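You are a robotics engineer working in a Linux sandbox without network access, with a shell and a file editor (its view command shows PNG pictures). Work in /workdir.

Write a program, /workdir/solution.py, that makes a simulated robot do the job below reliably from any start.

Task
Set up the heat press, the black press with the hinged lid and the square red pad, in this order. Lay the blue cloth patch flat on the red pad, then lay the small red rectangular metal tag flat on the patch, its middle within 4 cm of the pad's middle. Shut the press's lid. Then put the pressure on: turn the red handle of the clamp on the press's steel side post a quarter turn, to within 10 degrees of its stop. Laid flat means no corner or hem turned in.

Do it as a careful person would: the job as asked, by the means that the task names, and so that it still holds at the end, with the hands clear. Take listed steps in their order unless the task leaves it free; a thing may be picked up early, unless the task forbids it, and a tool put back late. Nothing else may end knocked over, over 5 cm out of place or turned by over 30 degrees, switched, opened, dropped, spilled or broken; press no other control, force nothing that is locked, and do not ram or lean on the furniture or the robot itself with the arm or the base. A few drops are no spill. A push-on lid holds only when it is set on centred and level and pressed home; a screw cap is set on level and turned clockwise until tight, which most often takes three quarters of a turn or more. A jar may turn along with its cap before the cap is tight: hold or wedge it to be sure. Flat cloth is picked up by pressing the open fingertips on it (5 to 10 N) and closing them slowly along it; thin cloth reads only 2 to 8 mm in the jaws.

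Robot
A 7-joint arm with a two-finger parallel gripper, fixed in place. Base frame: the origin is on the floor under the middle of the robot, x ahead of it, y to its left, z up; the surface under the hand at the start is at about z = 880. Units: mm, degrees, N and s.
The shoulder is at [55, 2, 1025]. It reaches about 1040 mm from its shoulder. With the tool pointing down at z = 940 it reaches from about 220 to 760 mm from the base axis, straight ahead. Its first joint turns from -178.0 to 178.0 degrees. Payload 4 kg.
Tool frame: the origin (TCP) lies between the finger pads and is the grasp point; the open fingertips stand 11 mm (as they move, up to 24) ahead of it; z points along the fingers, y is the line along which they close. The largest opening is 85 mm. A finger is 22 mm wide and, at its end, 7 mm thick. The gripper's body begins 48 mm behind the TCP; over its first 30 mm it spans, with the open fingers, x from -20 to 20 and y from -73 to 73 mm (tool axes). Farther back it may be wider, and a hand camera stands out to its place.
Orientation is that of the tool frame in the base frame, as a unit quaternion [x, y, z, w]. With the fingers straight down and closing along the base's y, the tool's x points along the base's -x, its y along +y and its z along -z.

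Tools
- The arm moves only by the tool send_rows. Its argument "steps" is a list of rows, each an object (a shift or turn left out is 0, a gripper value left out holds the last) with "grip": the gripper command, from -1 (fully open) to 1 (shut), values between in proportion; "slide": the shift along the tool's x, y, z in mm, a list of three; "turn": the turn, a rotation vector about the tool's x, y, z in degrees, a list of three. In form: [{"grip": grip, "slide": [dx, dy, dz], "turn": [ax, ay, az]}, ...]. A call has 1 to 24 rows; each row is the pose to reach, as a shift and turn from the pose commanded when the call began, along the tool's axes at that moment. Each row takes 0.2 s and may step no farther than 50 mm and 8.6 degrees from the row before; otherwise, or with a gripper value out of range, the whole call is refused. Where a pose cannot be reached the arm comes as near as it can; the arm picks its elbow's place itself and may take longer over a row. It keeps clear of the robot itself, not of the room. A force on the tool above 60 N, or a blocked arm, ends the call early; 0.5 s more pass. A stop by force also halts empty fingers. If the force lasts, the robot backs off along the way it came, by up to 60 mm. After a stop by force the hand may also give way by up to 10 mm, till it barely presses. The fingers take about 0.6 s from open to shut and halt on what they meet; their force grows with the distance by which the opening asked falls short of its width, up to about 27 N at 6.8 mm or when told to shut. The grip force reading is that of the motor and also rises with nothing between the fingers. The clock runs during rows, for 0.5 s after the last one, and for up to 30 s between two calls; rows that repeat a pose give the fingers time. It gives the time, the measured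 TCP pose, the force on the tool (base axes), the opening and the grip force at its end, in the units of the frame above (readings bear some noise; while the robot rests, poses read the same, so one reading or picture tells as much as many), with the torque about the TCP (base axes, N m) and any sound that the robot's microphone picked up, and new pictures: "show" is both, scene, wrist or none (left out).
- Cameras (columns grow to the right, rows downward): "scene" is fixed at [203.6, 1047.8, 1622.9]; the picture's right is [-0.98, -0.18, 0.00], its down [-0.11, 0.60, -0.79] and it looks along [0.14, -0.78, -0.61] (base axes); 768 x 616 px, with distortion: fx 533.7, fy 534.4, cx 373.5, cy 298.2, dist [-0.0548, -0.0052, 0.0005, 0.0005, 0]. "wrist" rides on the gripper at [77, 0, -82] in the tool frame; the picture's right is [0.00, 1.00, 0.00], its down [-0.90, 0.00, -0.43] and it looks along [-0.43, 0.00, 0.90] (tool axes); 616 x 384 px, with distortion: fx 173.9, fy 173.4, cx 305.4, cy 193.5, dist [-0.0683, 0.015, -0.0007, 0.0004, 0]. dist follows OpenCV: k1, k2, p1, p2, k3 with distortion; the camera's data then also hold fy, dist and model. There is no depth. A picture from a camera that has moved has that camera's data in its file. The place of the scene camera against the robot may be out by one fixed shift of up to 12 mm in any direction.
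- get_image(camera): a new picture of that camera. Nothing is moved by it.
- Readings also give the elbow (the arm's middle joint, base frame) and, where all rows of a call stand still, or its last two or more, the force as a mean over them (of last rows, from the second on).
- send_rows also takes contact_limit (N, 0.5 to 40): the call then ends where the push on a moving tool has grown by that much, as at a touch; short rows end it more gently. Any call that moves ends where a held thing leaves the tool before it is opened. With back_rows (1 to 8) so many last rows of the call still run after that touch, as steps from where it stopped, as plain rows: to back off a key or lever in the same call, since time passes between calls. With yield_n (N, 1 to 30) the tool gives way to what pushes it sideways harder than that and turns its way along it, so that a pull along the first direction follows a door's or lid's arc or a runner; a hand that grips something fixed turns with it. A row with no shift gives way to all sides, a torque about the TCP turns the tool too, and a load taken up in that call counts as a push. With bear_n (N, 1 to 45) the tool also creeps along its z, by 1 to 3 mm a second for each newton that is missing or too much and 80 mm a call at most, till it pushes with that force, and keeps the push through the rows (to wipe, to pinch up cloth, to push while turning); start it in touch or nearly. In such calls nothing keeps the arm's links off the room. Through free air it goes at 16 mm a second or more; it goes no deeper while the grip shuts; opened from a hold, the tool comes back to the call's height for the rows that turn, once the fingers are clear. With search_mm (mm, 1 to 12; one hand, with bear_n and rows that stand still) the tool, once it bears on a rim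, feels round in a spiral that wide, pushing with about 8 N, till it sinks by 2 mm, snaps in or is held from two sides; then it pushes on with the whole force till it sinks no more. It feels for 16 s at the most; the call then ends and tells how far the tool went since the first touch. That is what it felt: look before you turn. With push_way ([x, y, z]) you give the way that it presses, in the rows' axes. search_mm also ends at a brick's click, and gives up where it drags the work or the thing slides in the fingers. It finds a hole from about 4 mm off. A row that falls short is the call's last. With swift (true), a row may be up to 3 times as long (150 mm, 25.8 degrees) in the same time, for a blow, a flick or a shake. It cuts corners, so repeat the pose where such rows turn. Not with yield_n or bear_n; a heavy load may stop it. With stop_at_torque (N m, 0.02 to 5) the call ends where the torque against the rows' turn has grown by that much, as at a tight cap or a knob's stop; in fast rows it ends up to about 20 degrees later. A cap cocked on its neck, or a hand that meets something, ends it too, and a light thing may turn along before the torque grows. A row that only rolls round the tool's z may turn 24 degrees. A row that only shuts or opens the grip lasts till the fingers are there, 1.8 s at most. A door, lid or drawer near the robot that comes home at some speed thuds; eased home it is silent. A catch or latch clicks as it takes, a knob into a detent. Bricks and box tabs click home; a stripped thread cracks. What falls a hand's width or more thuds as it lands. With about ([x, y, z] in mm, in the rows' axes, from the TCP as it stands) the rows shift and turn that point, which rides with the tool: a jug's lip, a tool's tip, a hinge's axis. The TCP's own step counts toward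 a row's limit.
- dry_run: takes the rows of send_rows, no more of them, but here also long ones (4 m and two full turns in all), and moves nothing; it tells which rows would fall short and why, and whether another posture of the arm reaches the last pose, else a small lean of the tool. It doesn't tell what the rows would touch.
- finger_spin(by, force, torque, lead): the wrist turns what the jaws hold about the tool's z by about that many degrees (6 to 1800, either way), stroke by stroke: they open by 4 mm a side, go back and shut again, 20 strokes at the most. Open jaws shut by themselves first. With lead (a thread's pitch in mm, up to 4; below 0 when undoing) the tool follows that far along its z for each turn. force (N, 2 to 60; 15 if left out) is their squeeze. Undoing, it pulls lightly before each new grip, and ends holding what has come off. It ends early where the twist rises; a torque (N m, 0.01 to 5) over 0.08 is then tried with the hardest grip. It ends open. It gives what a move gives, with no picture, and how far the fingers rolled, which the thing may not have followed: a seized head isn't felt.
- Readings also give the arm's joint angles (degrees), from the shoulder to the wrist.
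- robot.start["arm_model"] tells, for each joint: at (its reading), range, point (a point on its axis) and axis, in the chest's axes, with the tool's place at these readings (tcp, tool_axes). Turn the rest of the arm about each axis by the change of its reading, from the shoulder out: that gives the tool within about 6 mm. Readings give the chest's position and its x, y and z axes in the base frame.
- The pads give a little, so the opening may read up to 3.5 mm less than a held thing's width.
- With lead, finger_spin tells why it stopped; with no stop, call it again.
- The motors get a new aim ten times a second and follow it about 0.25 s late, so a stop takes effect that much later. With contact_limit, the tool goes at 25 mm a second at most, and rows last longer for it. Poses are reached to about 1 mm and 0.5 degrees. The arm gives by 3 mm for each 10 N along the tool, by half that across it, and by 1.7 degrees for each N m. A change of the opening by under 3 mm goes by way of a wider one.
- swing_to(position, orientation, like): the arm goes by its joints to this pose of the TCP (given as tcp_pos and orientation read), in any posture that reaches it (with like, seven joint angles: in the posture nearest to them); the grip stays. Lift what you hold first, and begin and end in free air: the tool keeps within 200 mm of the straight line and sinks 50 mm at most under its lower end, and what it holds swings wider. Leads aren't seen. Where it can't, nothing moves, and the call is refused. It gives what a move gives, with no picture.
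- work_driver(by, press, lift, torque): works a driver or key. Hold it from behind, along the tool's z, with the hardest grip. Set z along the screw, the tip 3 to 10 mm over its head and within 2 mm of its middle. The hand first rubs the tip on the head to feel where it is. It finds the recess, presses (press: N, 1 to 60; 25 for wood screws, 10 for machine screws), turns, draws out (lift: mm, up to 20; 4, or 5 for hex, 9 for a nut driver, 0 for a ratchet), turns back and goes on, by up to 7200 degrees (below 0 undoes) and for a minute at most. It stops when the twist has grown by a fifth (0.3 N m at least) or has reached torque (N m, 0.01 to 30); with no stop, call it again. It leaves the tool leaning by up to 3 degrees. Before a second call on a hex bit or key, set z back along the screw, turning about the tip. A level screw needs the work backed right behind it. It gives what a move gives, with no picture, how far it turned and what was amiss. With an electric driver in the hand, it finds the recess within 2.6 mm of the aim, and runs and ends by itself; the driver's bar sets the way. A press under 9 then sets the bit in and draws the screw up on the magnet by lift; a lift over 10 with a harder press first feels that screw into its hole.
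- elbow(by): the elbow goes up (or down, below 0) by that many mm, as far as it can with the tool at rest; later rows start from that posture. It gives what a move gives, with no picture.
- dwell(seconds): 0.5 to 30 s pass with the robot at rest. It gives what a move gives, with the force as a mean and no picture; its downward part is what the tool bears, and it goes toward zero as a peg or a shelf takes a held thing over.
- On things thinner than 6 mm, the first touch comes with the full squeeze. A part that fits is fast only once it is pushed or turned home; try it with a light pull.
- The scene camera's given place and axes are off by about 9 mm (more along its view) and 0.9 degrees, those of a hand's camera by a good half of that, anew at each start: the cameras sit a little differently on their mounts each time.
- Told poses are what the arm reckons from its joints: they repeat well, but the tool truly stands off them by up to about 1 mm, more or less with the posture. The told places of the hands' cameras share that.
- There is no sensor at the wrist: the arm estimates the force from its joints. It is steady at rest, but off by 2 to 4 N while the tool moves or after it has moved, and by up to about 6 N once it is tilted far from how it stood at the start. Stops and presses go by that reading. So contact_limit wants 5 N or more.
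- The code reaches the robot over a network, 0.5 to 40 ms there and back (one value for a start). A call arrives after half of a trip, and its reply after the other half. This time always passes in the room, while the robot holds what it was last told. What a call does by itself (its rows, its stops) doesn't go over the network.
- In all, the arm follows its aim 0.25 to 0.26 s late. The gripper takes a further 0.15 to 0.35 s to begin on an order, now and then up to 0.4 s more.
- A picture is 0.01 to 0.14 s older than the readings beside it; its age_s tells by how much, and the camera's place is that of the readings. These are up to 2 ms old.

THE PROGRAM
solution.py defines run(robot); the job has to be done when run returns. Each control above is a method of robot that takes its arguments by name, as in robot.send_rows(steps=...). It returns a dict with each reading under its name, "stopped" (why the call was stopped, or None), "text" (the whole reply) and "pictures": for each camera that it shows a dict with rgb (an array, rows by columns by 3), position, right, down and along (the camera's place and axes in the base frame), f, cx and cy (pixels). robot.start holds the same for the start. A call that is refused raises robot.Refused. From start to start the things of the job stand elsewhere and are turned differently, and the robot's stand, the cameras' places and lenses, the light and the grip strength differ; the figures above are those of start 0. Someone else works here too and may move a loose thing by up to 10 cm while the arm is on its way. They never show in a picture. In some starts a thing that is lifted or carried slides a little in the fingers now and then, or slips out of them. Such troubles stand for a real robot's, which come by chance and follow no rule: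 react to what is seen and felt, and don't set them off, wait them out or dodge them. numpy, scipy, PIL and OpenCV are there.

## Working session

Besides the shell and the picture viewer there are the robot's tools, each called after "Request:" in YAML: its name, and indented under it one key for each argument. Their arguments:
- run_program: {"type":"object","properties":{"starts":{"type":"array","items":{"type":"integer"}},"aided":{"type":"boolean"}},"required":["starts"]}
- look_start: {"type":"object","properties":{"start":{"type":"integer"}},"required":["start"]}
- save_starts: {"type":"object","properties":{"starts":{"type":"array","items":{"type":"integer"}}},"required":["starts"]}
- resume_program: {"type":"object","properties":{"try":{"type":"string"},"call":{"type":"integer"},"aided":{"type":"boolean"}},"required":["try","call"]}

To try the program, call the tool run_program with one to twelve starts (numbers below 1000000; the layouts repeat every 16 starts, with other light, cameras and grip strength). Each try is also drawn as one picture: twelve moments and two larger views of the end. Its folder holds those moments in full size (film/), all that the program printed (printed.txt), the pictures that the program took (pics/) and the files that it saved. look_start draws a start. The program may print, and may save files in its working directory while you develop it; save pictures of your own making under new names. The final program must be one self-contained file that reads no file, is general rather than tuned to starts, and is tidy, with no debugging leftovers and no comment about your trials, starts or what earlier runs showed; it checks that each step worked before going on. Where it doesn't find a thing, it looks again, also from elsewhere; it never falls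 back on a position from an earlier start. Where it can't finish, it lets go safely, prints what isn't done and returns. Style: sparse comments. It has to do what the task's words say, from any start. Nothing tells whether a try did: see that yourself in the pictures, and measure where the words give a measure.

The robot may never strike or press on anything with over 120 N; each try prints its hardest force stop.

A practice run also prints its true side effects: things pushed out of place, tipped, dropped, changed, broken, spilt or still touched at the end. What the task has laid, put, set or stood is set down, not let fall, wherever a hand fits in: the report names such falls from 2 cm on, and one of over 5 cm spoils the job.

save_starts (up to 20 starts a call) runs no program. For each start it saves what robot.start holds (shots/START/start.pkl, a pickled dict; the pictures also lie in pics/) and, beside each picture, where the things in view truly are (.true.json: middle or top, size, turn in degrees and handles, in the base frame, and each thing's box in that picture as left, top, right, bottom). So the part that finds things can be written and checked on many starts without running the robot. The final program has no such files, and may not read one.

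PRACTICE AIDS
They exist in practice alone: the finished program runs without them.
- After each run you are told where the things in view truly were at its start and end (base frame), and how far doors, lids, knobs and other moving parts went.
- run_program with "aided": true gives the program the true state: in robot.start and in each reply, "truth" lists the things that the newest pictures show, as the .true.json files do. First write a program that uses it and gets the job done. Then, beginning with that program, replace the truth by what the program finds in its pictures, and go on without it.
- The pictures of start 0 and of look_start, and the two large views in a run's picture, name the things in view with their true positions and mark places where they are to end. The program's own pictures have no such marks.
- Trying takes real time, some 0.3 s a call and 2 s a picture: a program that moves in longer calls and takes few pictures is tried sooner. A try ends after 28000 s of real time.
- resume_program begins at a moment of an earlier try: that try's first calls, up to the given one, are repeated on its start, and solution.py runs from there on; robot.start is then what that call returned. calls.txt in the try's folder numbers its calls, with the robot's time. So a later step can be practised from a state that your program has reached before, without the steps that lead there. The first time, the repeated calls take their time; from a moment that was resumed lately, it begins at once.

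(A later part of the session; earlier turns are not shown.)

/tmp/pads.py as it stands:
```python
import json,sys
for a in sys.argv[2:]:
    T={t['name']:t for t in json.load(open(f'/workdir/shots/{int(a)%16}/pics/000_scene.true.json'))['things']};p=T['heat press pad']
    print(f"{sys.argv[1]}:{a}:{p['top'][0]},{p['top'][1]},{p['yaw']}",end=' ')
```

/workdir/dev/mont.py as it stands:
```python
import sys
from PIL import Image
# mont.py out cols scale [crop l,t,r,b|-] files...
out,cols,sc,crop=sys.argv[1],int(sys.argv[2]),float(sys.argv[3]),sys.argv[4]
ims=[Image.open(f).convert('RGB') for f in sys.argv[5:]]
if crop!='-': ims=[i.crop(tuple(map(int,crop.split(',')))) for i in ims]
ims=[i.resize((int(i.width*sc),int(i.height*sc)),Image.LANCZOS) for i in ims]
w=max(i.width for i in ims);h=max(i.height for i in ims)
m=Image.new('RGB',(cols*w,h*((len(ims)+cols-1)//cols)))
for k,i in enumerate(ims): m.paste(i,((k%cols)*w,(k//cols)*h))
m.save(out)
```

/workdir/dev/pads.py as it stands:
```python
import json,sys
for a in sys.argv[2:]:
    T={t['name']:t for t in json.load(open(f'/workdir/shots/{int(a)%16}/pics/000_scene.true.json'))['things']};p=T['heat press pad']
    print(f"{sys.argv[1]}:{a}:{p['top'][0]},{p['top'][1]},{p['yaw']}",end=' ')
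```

Request:
run_program:
  starts: [223,224,225,226,227]

```text
start 223: the program ran to its end; ended at 139 s after 74 calls; force stops 0; side effects: none; picture: runs/038_start223/film.png
truly, at the start (base frame, mm): blue cloth patch middle [374.0, 397.0, 883.0], its own corners [[324.0, 451.0, 883.0], [324.0, 352.0, 886.0], [422.0, 344.0, 884.0], [422.0, 443.0, 885.0]], 100% lying open; heat press pad top [585.0, 230.0, 952.0], turned -90.0 degrees; red aluminium tag middle [458.0, 669.0, 881.0], turned -129.0 degrees; heat press lid middle [680.0, 230.0, 1102.0], turned to 70.0 degrees (shut 0.0, open 70.0); heat press clamp lever middle [526.0, 69.0, 1014.0], turned to 0.0 degrees (shut 0.0, open 90.0); red failed print middle [390.0, -125.0, 893.0], turned -88.0 degrees; swarf brush middle [500.0, 30.0, 897.0], turned -90.0 degrees; yellow failed print middle [390.0, -175.0, 893.0], turned -87.0 degrees; heat press power switch middle [467.0, 145.0, 915.0], turned to -0.0 degrees (shut 0.0, open 24.0); scrap granulator lid middle [624.0, -160.0, 1106.0], turned to -0.0 degrees (shut 0.0, open 100.0); scrap granulator front roller middle [617.0, -160.0, 1033.0], turned to -0.0 degrees (shut 0.0, open 360.0); failed prints tray middle [390.0, -200.0, 889.0], turned -90.0 degrees; green failed print middle [390.0, -225.0, 893.0], turned -91.0 degrees; scrap granulator rear roller middle [642.0, -160.0, 1033.0], turned to -0.0 degrees (shut 0.0, open 360.0); heat press heat dial middle [462.0, 210.0, 917.0], turned to 0.0 degrees (shut 0.0, open 240.0); white failed print middle [390.0, -275.0, 893.0], turned -96.0 degrees
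truly, at the end (base frame, mm): heat press pad top [585.0, 230.0, 952.0], turned -90.0 degrees; heat press lid middle [592.0, 229.0, 975.0], turned to 0.7 degrees (shut 0.0, open 70.0); heat press clamp lever middle [485.0, 118.0, 1019.0], turned to 89.9 degrees (shut 0.0, open 90.0); heat press power switch middle [467.0, 145.0, 915.0], turned to 0.0 degrees (shut 0.0, open 24.0); heat press heat dial middle [462.0, 210.0, 917.0], turned to 0.0 degrees (shut 0.0, open 240.0); swarf brush middle [500.0, 30.0, 897.0], turned -90.0 degrees; heat press middle [610.0, 227.0, 967.0], turned -90.0 degrees; white cloth patch middle [374.0, 267.0, 883.0], its own corners [[324.0, 321.0, 884.0], [324.0, 222.0, 883.0], [422.0, 214.0, 883.0], [423.0, 313.0, 883.0]], 100% lying open; scrap granulator lid middle [624.0, -160.0, 1106.0], turned to -0.0 degrees (shut 0.0, open 100.0); scrap granulator front roller middle [617.0, -160.0, 1033.0], turned to -0.0 degrees (shut 0.0, open 360.0); red failed print middle [390.0, -125.0, 893.0], turned -88.0 degrees; scrap granulator rear roller middle [642.0, -160.0, 1033.0], turned to -0.0 degrees (shut 0.0, open 360.0); yellow failed print middle [390.0, -175.0, 893.0], turned -87.0 degrees; scrap granulator flake box middle [621.0, -160.0, 915.0], slid to 0.0 (shut 0.0, open 100.0); failed prints tray middle [390.0, -200.0, 889.0], turned -90.0 degrees; green failed print middle [390.0, -225.0, 893.0], turned -91.0 degrees
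truly, parts that move: heat press lid turns from 0 (shut) to 70 (open) degrees: 70 at the start, 0.6 to 70 on the way, 0.7 at the end; heat press clamp lever turns from 0 (shut) to 90 (open) degrees: 0 at the start, 0 to 90 on the way, 89.9 at the end; heat press power switch turns from 0 (shut) to 24 (open) degrees: -0 at the start, -0 to -0 on the way, 0 at the end; scrap granulator lid turns from 0 (shut) to 100 (open) degrees: -0 at the start, -0 to -0 on the way, -0 at the end; scrap granulator front roller turns from 0 (shut) to 360 (open) degrees: -0 at the start, -0 to -0 on the way, -0 at the end; scrap granulator rear roller turns from 0 (shut) to 360 (open) degrees: -0 at the start, -0 to -0 on the way, -0 at the end; heat press heat dial turns from 0 (shut) to 240 (open) degrees: 0 at the start, 0 to 0 on the way, 0 at the end; badge press lever turns from 0 (shut) to 80 (open) degrees: -0 at the start, -0 to -0 on the way, -0 at the end
The press is set up.

start 224: the program ran to its end; ended at 150 s after 80 calls; force stops 0; side effects: none; picture: runs/038_start224/film.png
truly, at the start (base frame, mm): blue cloth patch middle [274.0, 397.0, 883.0], its own corners [[224.0, 451.0, 883.0], [224.0, 352.0, 886.0], [322.0, 344.0, 884.0], [322.0, 443.0, 885.0]], 100% lying open; heat press pad top [485.0, 230.0, 952.0], turned -90.0 degrees; red aluminium tag middle [396.0, 667.0, 881.0], turned 105.0 degrees; heat press lid middle [580.0, 230.0, 1102.0], turned to 70.0 degrees (shut 0.0, open 70.0); heat press clamp lever middle [426.0, 69.0, 1014.0], turned to 0.0 degrees (shut 0.0, open 90.0); heat press clamp sleeve middle [430.0, 114.0, 1024.0], slid to -0.0 (shut 0.0, open 10.0); scrap granulator lid middle [524.0, -160.0, 1106.0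], turned to -0.0 degrees (shut 0.0, open 100.0); swarf brush middle [400.0, 30.0, 897.0], turned -90.0 degrees; heat press power switch middle [367.0, 145.0, 915.0], turned to -0.0 degrees (shut 0.0, open 24.0); red failed print middle [290.0, -125.0, 893.0], turned -88.0 degrees; heat press heat dial middle [362.0, 210.0, 917.0], turned to 0.0 degrees (shut 0.0, open 240.0); scrap granulator flake box middle [521.0, -160.0, 915.0], slid to 0.0 (shut 0.0, open 100.0); yellow failed print middle [290.0, -175.0, 893.0], turned -87.0 degrees; failed prints tray middle [290.0, -200.0, 889.0], turned -90.0 degrees; heat press middle [510.0, 227.0, 967.0], turned -90.0 degrees; green failed print middle [290.0, -225.0, 893.0], turned -91.0 degrees
truly, at the end (base frame, mm): heat press pad top [485.0, 230.0, 952.0], turned -90.0 degrees; heat press lid middle [492.0, 229.0, 975.0], turned to 0.7 degrees (shut 0.0, open 70.0); heat press clamp lever middle [385.0, 118.0, 1019.0], turned to 89.9 degrees (shut 0.0, open 90.0); heat press power switch middle [367.0, 145.0, 915.0], turned to -0.0 degrees (shut 0.0, open 24.0); heat press heat dial middle [362.0, 210.0, 917.0], turned to 0.0 degrees (shut 0.0, open 240.0); swarf brush middle [400.0, 30.0, 897.0], turned -90.0 degrees; heat press middle [510.0, 227.0, 967.0], turned -90.0 degrees; white cloth patch middle [274.0, 267.0, 883.0], its own corners [[224.0, 321.0, 884.0], [224.0, 222.0, 883.0], [322.0, 214.0, 883.0], [323.0, 313.0, 883.0]], 100% lying open; scrap granulator lid middle [524.0, -160.0, 1106.0], turned to -0.0 degrees (shut 0.0, open 100.0); red failed print middle [290.0, -125.0, 893.0], turned -88.0 degrees; yellow failed print middle [290.0, -175.0, 893.0], turned -87.0 degrees; scrap granulator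 flake box middle [521.0, -160.0, 915.0], slid to 0.0 (shut 0.0, open 100.0); failed prints tray middle [290.0, -200.0, 889.0], turned -90.0 degrees; green failed print middle [290.0, -225.0, 893.0], turned -91.0 degrees; heat press plug middle [758.0, 180.0, 980.0], turned -90.0 degrees; heat press cord middle [712.0, 199.0, 900.0]
truly, parts that move: heat press lid turns from 0 (shut) to 70 (open) degrees: 70 at the start, 0.7 to 70 on the way, 0.7 at the end; heat press clamp lever turns from 0 (shut) to 90 (open) degrees: 0 at the start, 0 to 90 on the way, 89.9 at the end; heat press clamp sleeve slides from 0 (shut) to 10 (open) mm: -0 at the start, -0 to -0 on the way, -0 at the end; scrap granulator lid turns from 0 (shut) to 100 (open) degrees: -0 at the start, -0 to -0 on the way, -0 at the end; heat press power switch turns from 0 (shut) to 24 (open) degrees: -0 at the start, -0 to -0 on the way, -0 at the end; heat press heat dial turns from 0 (shut) to 240 (open) degrees: 0 at the start, 0 to 0 on the way, 0 at the end; scrap granulator flake box slides from 0 (shut) to 100 (open) mm: 0 at the start, 0 to 0 on the way, 0 at the end; badge press lever turns from 0 (shut) to 80 (open) degrees: -0 at the start, -0 to -0 on the way, -0 at the end
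The press is set up.

start 225: the program ran to its end; ended at 139 s after 73 calls; force stops 0; side effects: none; picture: runs/038_start225/film.png
truly, at the start (base frame, mm): blue cloth patch middle [374.0, 397.0, 883.0], its own corners [[324.0, 451.0, 883.0], [324.0, 352.0, 886.0], [422.0, 344.0, 884.0], [422.0, 443.0, 885.0]], 100% lying open; heat press pad top [585.0, 230.0, 952.0], turned -90.0 degrees; red aluminium tag middle [463.0, 610.0, 881.0], turned -118.0 degrees; heat press lid middle [680.0, 230.0, 1102.0], turned to 70.0 degrees (shut 0.0, open 70.0); heat press clamp lever middle [526.0, 69.0, 1014.0], turned to 0.0 degrees (shut 0.0, open 90.0); red failed print middle [390.0, -125.0, 893.0], turned -88.0 degrees; swarf brush middle [500.0, 30.0, 897.0], turned -90.0 degrees; yellow failed print middle [390.0, -175.0, 893.0], turned -87.0 degrees; scrap granulator lid middle [624.0, -160.0, 1106.0], turned to -0.0 degrees (shut 0.0, open 100.0); heat press power switch middle [467.0, 145.0, 915.0], turned to -0.0 degrees (shut 0.0, open 24.0); scrap granulator front roller middle [617.0, -160.0, 1033.0], turned to -0.0 degrees (shut 0.0, open 360.0); failed prints tray middle [390.0, -200.0, 889.0], turned -90.0 degrees; green failed print middle [390.0, -225.0, 893.0], turned -91.0 degrees; scrap granulator rear roller middle [642.0, -160.0, 1033.0], turned to -0.0 degrees (shut 0.0, open 360.0); heat press heat dial middle [462.0, 210.0, 917.0], turned to 0.0 degrees (shut 0.0, open 240.0); white failed print middle [390.0, -275.0, 893.0], turned -96.0 degrees
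truly, at the end (base frame, mm): heat press pad top [585.0, 230.0, 952.0], turned -90.0 degrees; heat press lid middle [592.0, 230.0, 976.0], turned to 0.8 degrees (shut 0.0, open 70.0); heat press clamp lever middle [485.0, 118.0, 1020.0], turned to 90.0 degrees (shut 0.0, open 90.0); heat press power switch middle [467.0, 145.0, 915.0], turned to -0.0 degrees (shut 0.0, open 24.0); heat press heat dial middle [462.0, 210.0, 917.0], turned to 0.0 degrees (shut 0.0, open 240.0); swarf brush middle [500.0, 30.0, 897.0], turned -90.0 degrees; heat press middle [610.0, 227.0, 967.0], turned -90.0 degrees; white cloth patch middle [374.0, 267.0, 883.0], its own corners [[324.0, 321.0, 884.0], [324.0, 222.0, 883.0], [422.0, 214.0, 883.0], [423.0, 313.0, 883.0]], 100% lying open; scrap granulator lid middle [624.0, -160.0, 1106.0], turned to -0.0 degrees (shut 0.0, open 100.0); scrap granulator front roller middle [617.0, -160.0, 1033.0], turned to -0.0 degrees (shut 0.0, open 360.0); red failed print middle [390.0, -125.0, 893.0], turned -88.0 degrees; scrap granulator rear roller middle [642.0, -160.0, 1033.0], turned to -0.0 degrees (shut 0.0, open 360.0); yellow failed print middle [390.0, -175.0, 893.0], turned -87.0 degrees; scrap granulator flake box middle [621.0, -160.0, 915.0], slid to 0.0 (shut 0.0, open 100.0); failed prints tray middle [390.0, -200.0, 889.0], turned -90.0 degrees; green failed print middle [390.0, -225.0, 893.0], turned -91.0 degrees
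truly, parts that move: heat press lid turns from 0 (shut) to 70 (open) degrees: 70 at the start, 0.8 to 70 on the way, 0.8 at the end; heat press clamp lever turns from 0 (shut) to 90 (open) degrees: 0 at the start, 0 to 90 on the way, 90 at the end; scrap granulator lid turns from 0 (shut) to 100 (open) degrees: -0 at the start, -0 to -0 on the way, -0 at the end; heat press power switch turns from 0 (shut) to 24 (open) degrees: -0 at the start, -0 to -0 on the way, -0 at the end; scrap granulator front roller turns from 0 (shut) to 360 (open) degrees: -0 at the start, -0 to -0 on the way, -0 at the end; scrap granulator rear roller turns from 0 (shut) to 360 (open) degrees: -0 at the start, -0 to -0 on the way, -0 at the end; heat press heat dial turns from 0 (shut) to 240 (open) degrees: 0 at the start, 0 to 0 on the way, 0 at the end; badge press lever turns from 0 (shut) to 80 (open) degrees: -0 at the start, -0 to -0 on the way, -0 at the end
The press is set up.

start 226: the program ran to its end; ended at 130 s after 66 calls; force stops 0; side effects: none; picture: runs/038_start226/film.png
truly, at the start (base frame, mm): blue cloth patch middle [274.0, 397.0, 883.0], its own corners [[224.0, 451.0, 883.0], [224.0, 352.0, 886.0], [322.0, 344.0, 884.0], [322.0, 443.0, 885.0]], 100% lying open; heat press pad top [485.0, 230.0, 952.0], turned -90.0 degrees; red aluminium tag middle [391.0, 508.0, 881.0], turned 129.0 degrees; heat press lid middle [580.0, 230.0, 1102.0], turned to 70.0 degrees (shut 0.0, open 70.0); heat press clamp lever middle [426.0, 69.0, 1014.0], turned to 0.0 degrees (shut 0.0, open 90.0); heat press clamp sleeve middle [430.0, 114.0, 1024.0], slid to -0.0 (shut 0.0, open 10.0); scrap granulator lid middle [524.0, -160.0, 1106.0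], turned to -0.0 degrees (shut 0.0, open 100.0); swarf brush middle [400.0, 30.0, 897.0], turned -90.0 degrees; scrap granulator front roller middle [517.0, -160.0, 1033.0], turned to -0.0 degrees (shut 0.0, open 360.0); scrap granulator rear roller middle [542.0, -160.0, 1033.0], turned to -0.0 degrees (shut 0.0, open 360.0); heat press power switch middle [367.0, 145.0, 915.0], turned to -0.0 degrees (shut 0.0, open 24.0); red failed print middle [290.0, -125.0, 893.0], turned -88.0 degrees; heat press heat dial middle [362.0, 210.0, 917.0], turned to 0.0 degrees (shut 0.0, open 240.0); scrap granulator flake box middle [521.0, -160.0, 915.0], slid to 0.0 (shut 0.0, open 100.0); yellow failed print middle [290.0, -175.0, 893.0], turned -87.0 degrees; failed prints tray middle [290.0, -200.0, 889.0], turned -90.0 degrees
truly, at the end (base frame, mm): heat press pad top [485.0, 230.0, 952.0], turned -90.0 degrees; heat press lid middle [492.0, 230.0, 976.0], turned to 0.8 degrees (shut 0.0, open 70.0); heat press clamp lever middle [385.0, 118.0, 1020.0], turned to 90.0 degrees (shut 0.0, open 90.0); heat press power switch middle [367.0, 145.0, 915.0], turned to -0.0 degrees (shut 0.0, open 24.0); heat press heat dial middle [362.0, 210.0, 917.0], turned to 0.0 degrees (shut 0.0, open 240.0); swarf brush middle [400.0, 30.0, 897.0], turned -90.0 degrees; heat press middle [510.0, 227.0, 967.0], turned -90.0 degrees; white cloth patch middle [274.0, 267.0, 883.0], its own corners [[224.0, 321.0, 884.0], [224.0, 222.0, 883.0], [322.0, 214.0, 883.0], [323.0, 313.0, 883.0]], 100% lying open; scrap granulator lid middle [524.0, -160.0, 1106.0], turned to -0.0 degrees (shut 0.0, open 100.0); scrap granulator front roller middle [517.0, -160.0, 1033.0], turned to -0.0 degrees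 (shut 0.0, open 360.0); red failed print middle [290.0, -125.0, 893.0], turned -88.0 degrees; scrap granulator rear roller middle [542.0, -160.0, 1033.0], turned to -0.0 degrees (shut 0.0, open 360.0); yellow failed print middle [290.0, -175.0, 893.0], turned -87.0 degrees; scrap granulator flake box middle [521.0, -160.0, 915.0], slid to 0.0 (shut 0.0, open 100.0); failed prints tray middle [290.0, -200.0, 889.0], turned -90.0 degrees; green failed print middle [290.0, -225.0, 893.0], turned -91.0 degrees
truly, parts that move: heat press lid turns from 0 (shut) to 70 (open) degrees: 70 at the start, 0.8 to 70 on the way, 0.8 at the end; heat press clamp lever turns from 0 (shut) to 90 (open) degrees: 0 at the start, 0 to 90 on the way, 90 at the end; heat press clamp sleeve slides from 0 (shut) to 10 (open) mm: -0 at the start, -0 to -0 on the way, -0 at the end; scrap granulator lid turns from 0 (shut) to 100 (open) degrees: -0 at the start, -0 to -0 on the way, -0 at the end; scrap granulator front roller turns from 0 (shut) to 360 (open) degrees: -0 at the start, -0 to -0 on the way, -0 at the end; scrap granulator rear roller turns from 0 (shut) to 360 (open) degrees: -0 at the start, -0 to -0 on the way, -0 at the end; heat press power switch turns from 0 (shut) to 24 (open) degrees: -0 at the start, -0 to -0 on the way, -0 at the end; heat press heat dial turns from 0 (shut) to 240 (open) degrees: 0 at the start, 0 to 0 on the way, 0 at the end
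The press is set up.

start 227: the program ran to its end; ended at 129 s after 67 calls; force stops 0; side effects: none; picture: runs/038_start227/film.png
truly, at the start (base frame, mm): blue cloth patch middle [324.0, 397.0, 883.0], its own corners [[274.0, 451.0, 883.0], [274.0, 352.0, 886.0], [372.0, 344.0, 884.0], [372.0, 443.0, 885.0]], 100% lying open; heat press pad top [535.0, 230.0, 952.0], turned -90.0 degrees; red aluminium tag middle [432.0, 632.0, 881.0], turned 12.0 degrees; heat press lid middle [630.0, 230.0, 1102.0], turned to 70.0 degrees (shut 0.0, open 70.0); heat press clamp lever middle [476.0, 69.0, 1014.0], turned to 0.0 degrees (shut 0.0, open 90.0); heat press clamp sleeve middle [480.0, 114.0, 1024.0], slid to -0.0 (shut 0.0, open 10.0); swarf brush middle [450.0, 30.0, 897.0], turned -90.0 degrees; scrap granulator lid middle [574.0, -160.0, 1106.0], turned to -0.0 degrees (shut 0.0, open 100.0); red failed print middle [340.0, -125.0, 893.0], turned -88.0 degrees; heat press power switch middle [417.0, 145.0, 915.0], turned to -0.0 degrees (shut 0.0, open 24.0); yellow failed print middle [340.0, -175.0, 893.0], turned -87.0 degrees; heat press heat dial middle [412.0, 210.0, 917.0], turned to 0.0 degrees (shut 0.0, open 240.0); failed prints tray middle [340.0, -200.0, 889.0], turned -90.0 degrees; green failed print middle [340.0, -225.0, 893.0], turned -91.0 degrees; scrap granulator flake box middle [571.0, -160.0, 915.0], slid to 0.0 (shut 0.0, open 100.0); white failed print middle [340.0, -275.0, 893.0], turned -96.0 degrees
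truly, at the end (base frame, mm): heat press pad top [535.0, 230.0, 952.0], turned -90.0 degrees; heat press lid middle [542.0, 230.0, 976.0], turned to 0.8 degrees (shut 0.0, open 70.0); heat press clamp lever middle [435.0, 118.0, 1020.0], turned to 90.0 degrees (shut 0.0, open 90.0); heat press clamp sleeve middle [480.0, 114.0, 1029.0], slid to 5.6 (shut 0.0, open 10.0); heat press power switch middle [417.0, 145.0, 915.0], turned to -0.0 degrees (shut 0.0, open 24.0); heat press heat dial middle [412.0, 210.0, 917.0], turned to 0.0 degrees (shut 0.0, open 240.0); swarf brush middle [450.0, 30.0, 897.0], turned -90.0 degrees; heat press middle [560.0, 227.0, 967.0], turned -90.0 degrees; white cloth patch middle [324.0, 267.0, 883.0], its own corners [[274.0, 321.0, 884.0], [274.0, 222.0, 883.0], [372.0, 214.0, 883.0], [373.0, 313.0, 883.0]], 100% lying open; scrap granulator lid middle [574.0, -160.0, 1106.0], turned to -0.0 degrees (shut 0.0, open 100.0); red failed print middle [340.0, -125.0, 893.0], turned -88.0 degrees; yellow failed print middle [340.0, -175.0, 893.0], turned -87.0 degrees; scrap granulator flake box middle [571.0, -160.0, 915.0], slid to 0.0 (shut 0.0, open 100.0); failed prints tray middle [340.0, -200.0, 889.0], turned -90.0 degrees; green failed print middle [340.0, -225.0, 893.0], turned -91.0 degrees; heat press plug middle [808.0, 180.0, 980.0], turned -90.0 degrees
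truly, parts that move: heat press lid turns from 0 (shut) to 70 (open) degrees: 70 at the start, 0.8 to 70 on the way, 0.8 at the end; heat press clamp lever turns from 0 (shut) to 90 (open) degrees: 0 at the start, 0 to 90 on the way, 90 at the end; heat press clamp sleeve slides from 0 (shut) to 10 (open) mm: -0 at the start, -0 to 5.6 on the way, 5.6 at the end; scrap granulator lid turns from 0 (shut) to 100 (open) degrees: -0 at the start, -0 to -0 on the way, -0 at the end; heat press power switch turns from 0 (shut) to 24 (open) degrees: -0 at the start, -0 to -0 on the way, -0 at the end; heat press heat dial turns from 0 (shut) to 240 (open) degrees: 0 at the start, 0 to 0 on the way, 0 at the end; scrap granulator flake box slides from 0 (shut) to 100 (open) mm: 0 at the start, 0 to 0 on the way, 0 at the end; badge press lever turns from 0 (shut) to 80 (open) degrees: -0 at the start, -0 to -0 on the way, -0 at the end
The press is set up.
```

```bash
cd /workdir; python3 dev/verify.py /tmp/v038.png $(python3 dev/pads.py 038 223 224 225 226 227); python3 dev/mont.py /tmp/v.png 1 0.62 - /tmp/v038.png
for s in 223 224 225; do python3 dev/mont.py /tmp/m$s.png 5 0.42 - $(ls runs/038_start$s/pics/*_wrist.png | tail -13 | head -10); done;  python3 dev/mont.py /tmp/m.png 1 1 - /tmp/m223.png /tmp/m224.png /tmp/m225.png
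sed -n 28,62p runs/038_start224/calls.txt | awk '{printf "%s:%s%s ", $1,$2,substr($4,1,1)}'; echo; cmp solution.py dev/final_v2.py && echo same; grep -n "print(\|open(\|truth\|#D" solution.py
```

```text
223 067_wrist.png patch (array([-3., -2.]), 11051, array([140., 151.], dtype=float32)) tag (array([ 6. , -0.5]), 6.0)
224 074_wrist.png patch (array([-10.,   4.]), 9551, array([130., 140.], dtype=float32)) tag (array([-0.7,  7. ]), 7.0)
225 065_wrist.png patch (array([-13.,  -2.]), 9390, array([129., 139.], dtype=float32)) tag (array([-5.5, -1.7]), 5.8)
226 057_wrist.png patch (array([-3.,  1.]), 10577, array([136., 147.], dtype=float32)) tag (array([6.5, 2. ]), 6.8)
227 058_wrist.png patch (array([-7., -3.]), 11767, array([145., 155.], dtype=float32)) tag (array([ 0.2, -2.2]), 2.3)
28:53.2g 29:54.1g 30:57.3s 31:57.4g 32:62.5s 33:62.5g 34:64.9s 35:64.9g 36:67.2s 37:68.6s 38:69.8s 39:72.8s 40:74.4s 41:76.7s 42:78.8s 43:78.8g 44:80.8s 45:80.8g 46:83.2s 47:83.2g 48:85.4s 49:85.4g 50:87.8s 51:90.0s 52:91.2s 53:95.5s 54:96.5s 55:97.8s 56:99.5s 57:101.8s 58:105.8s 59:105.8g 60:109.4s 61:113.2s 62:115.0s 
same
1032:            print(f'Not done: {"; ".join(name for name, _ in steps[index:])} ({reason}).')
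1034:    print('The press is set up.')
```

View /tmp/v.png

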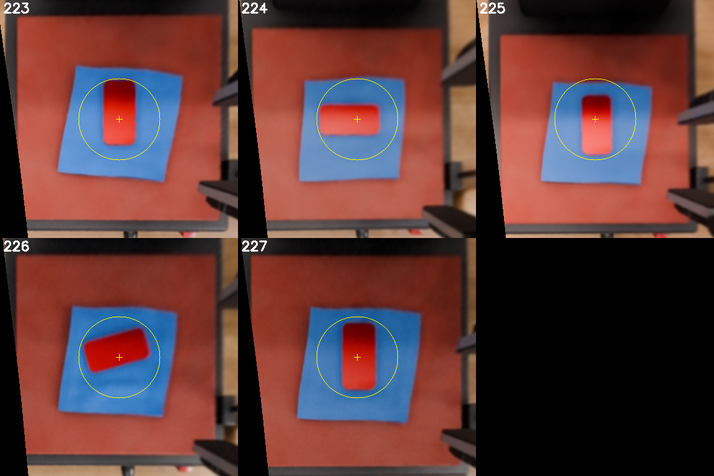

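View /tmp/m.png

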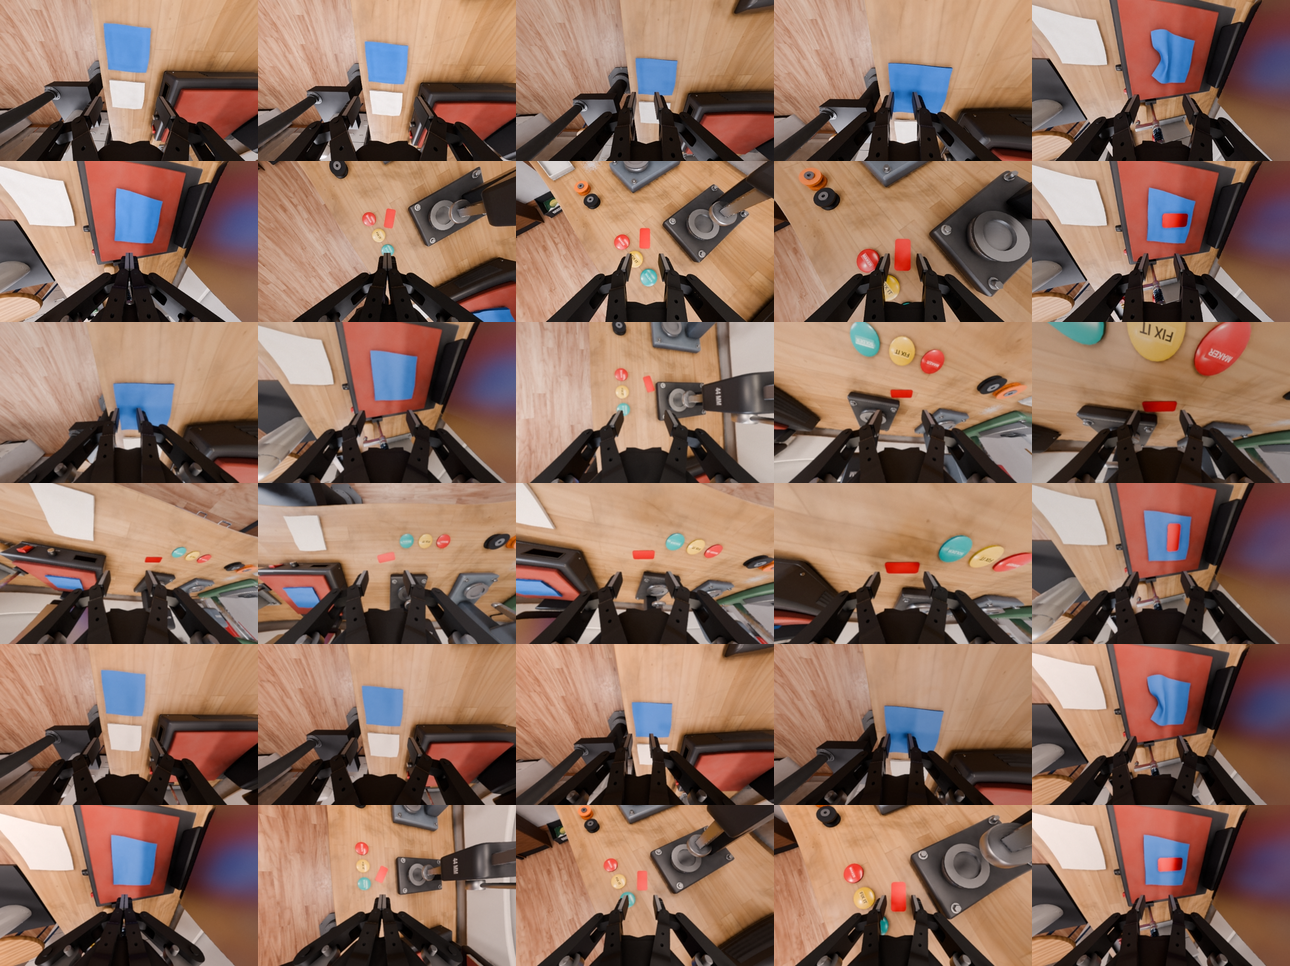

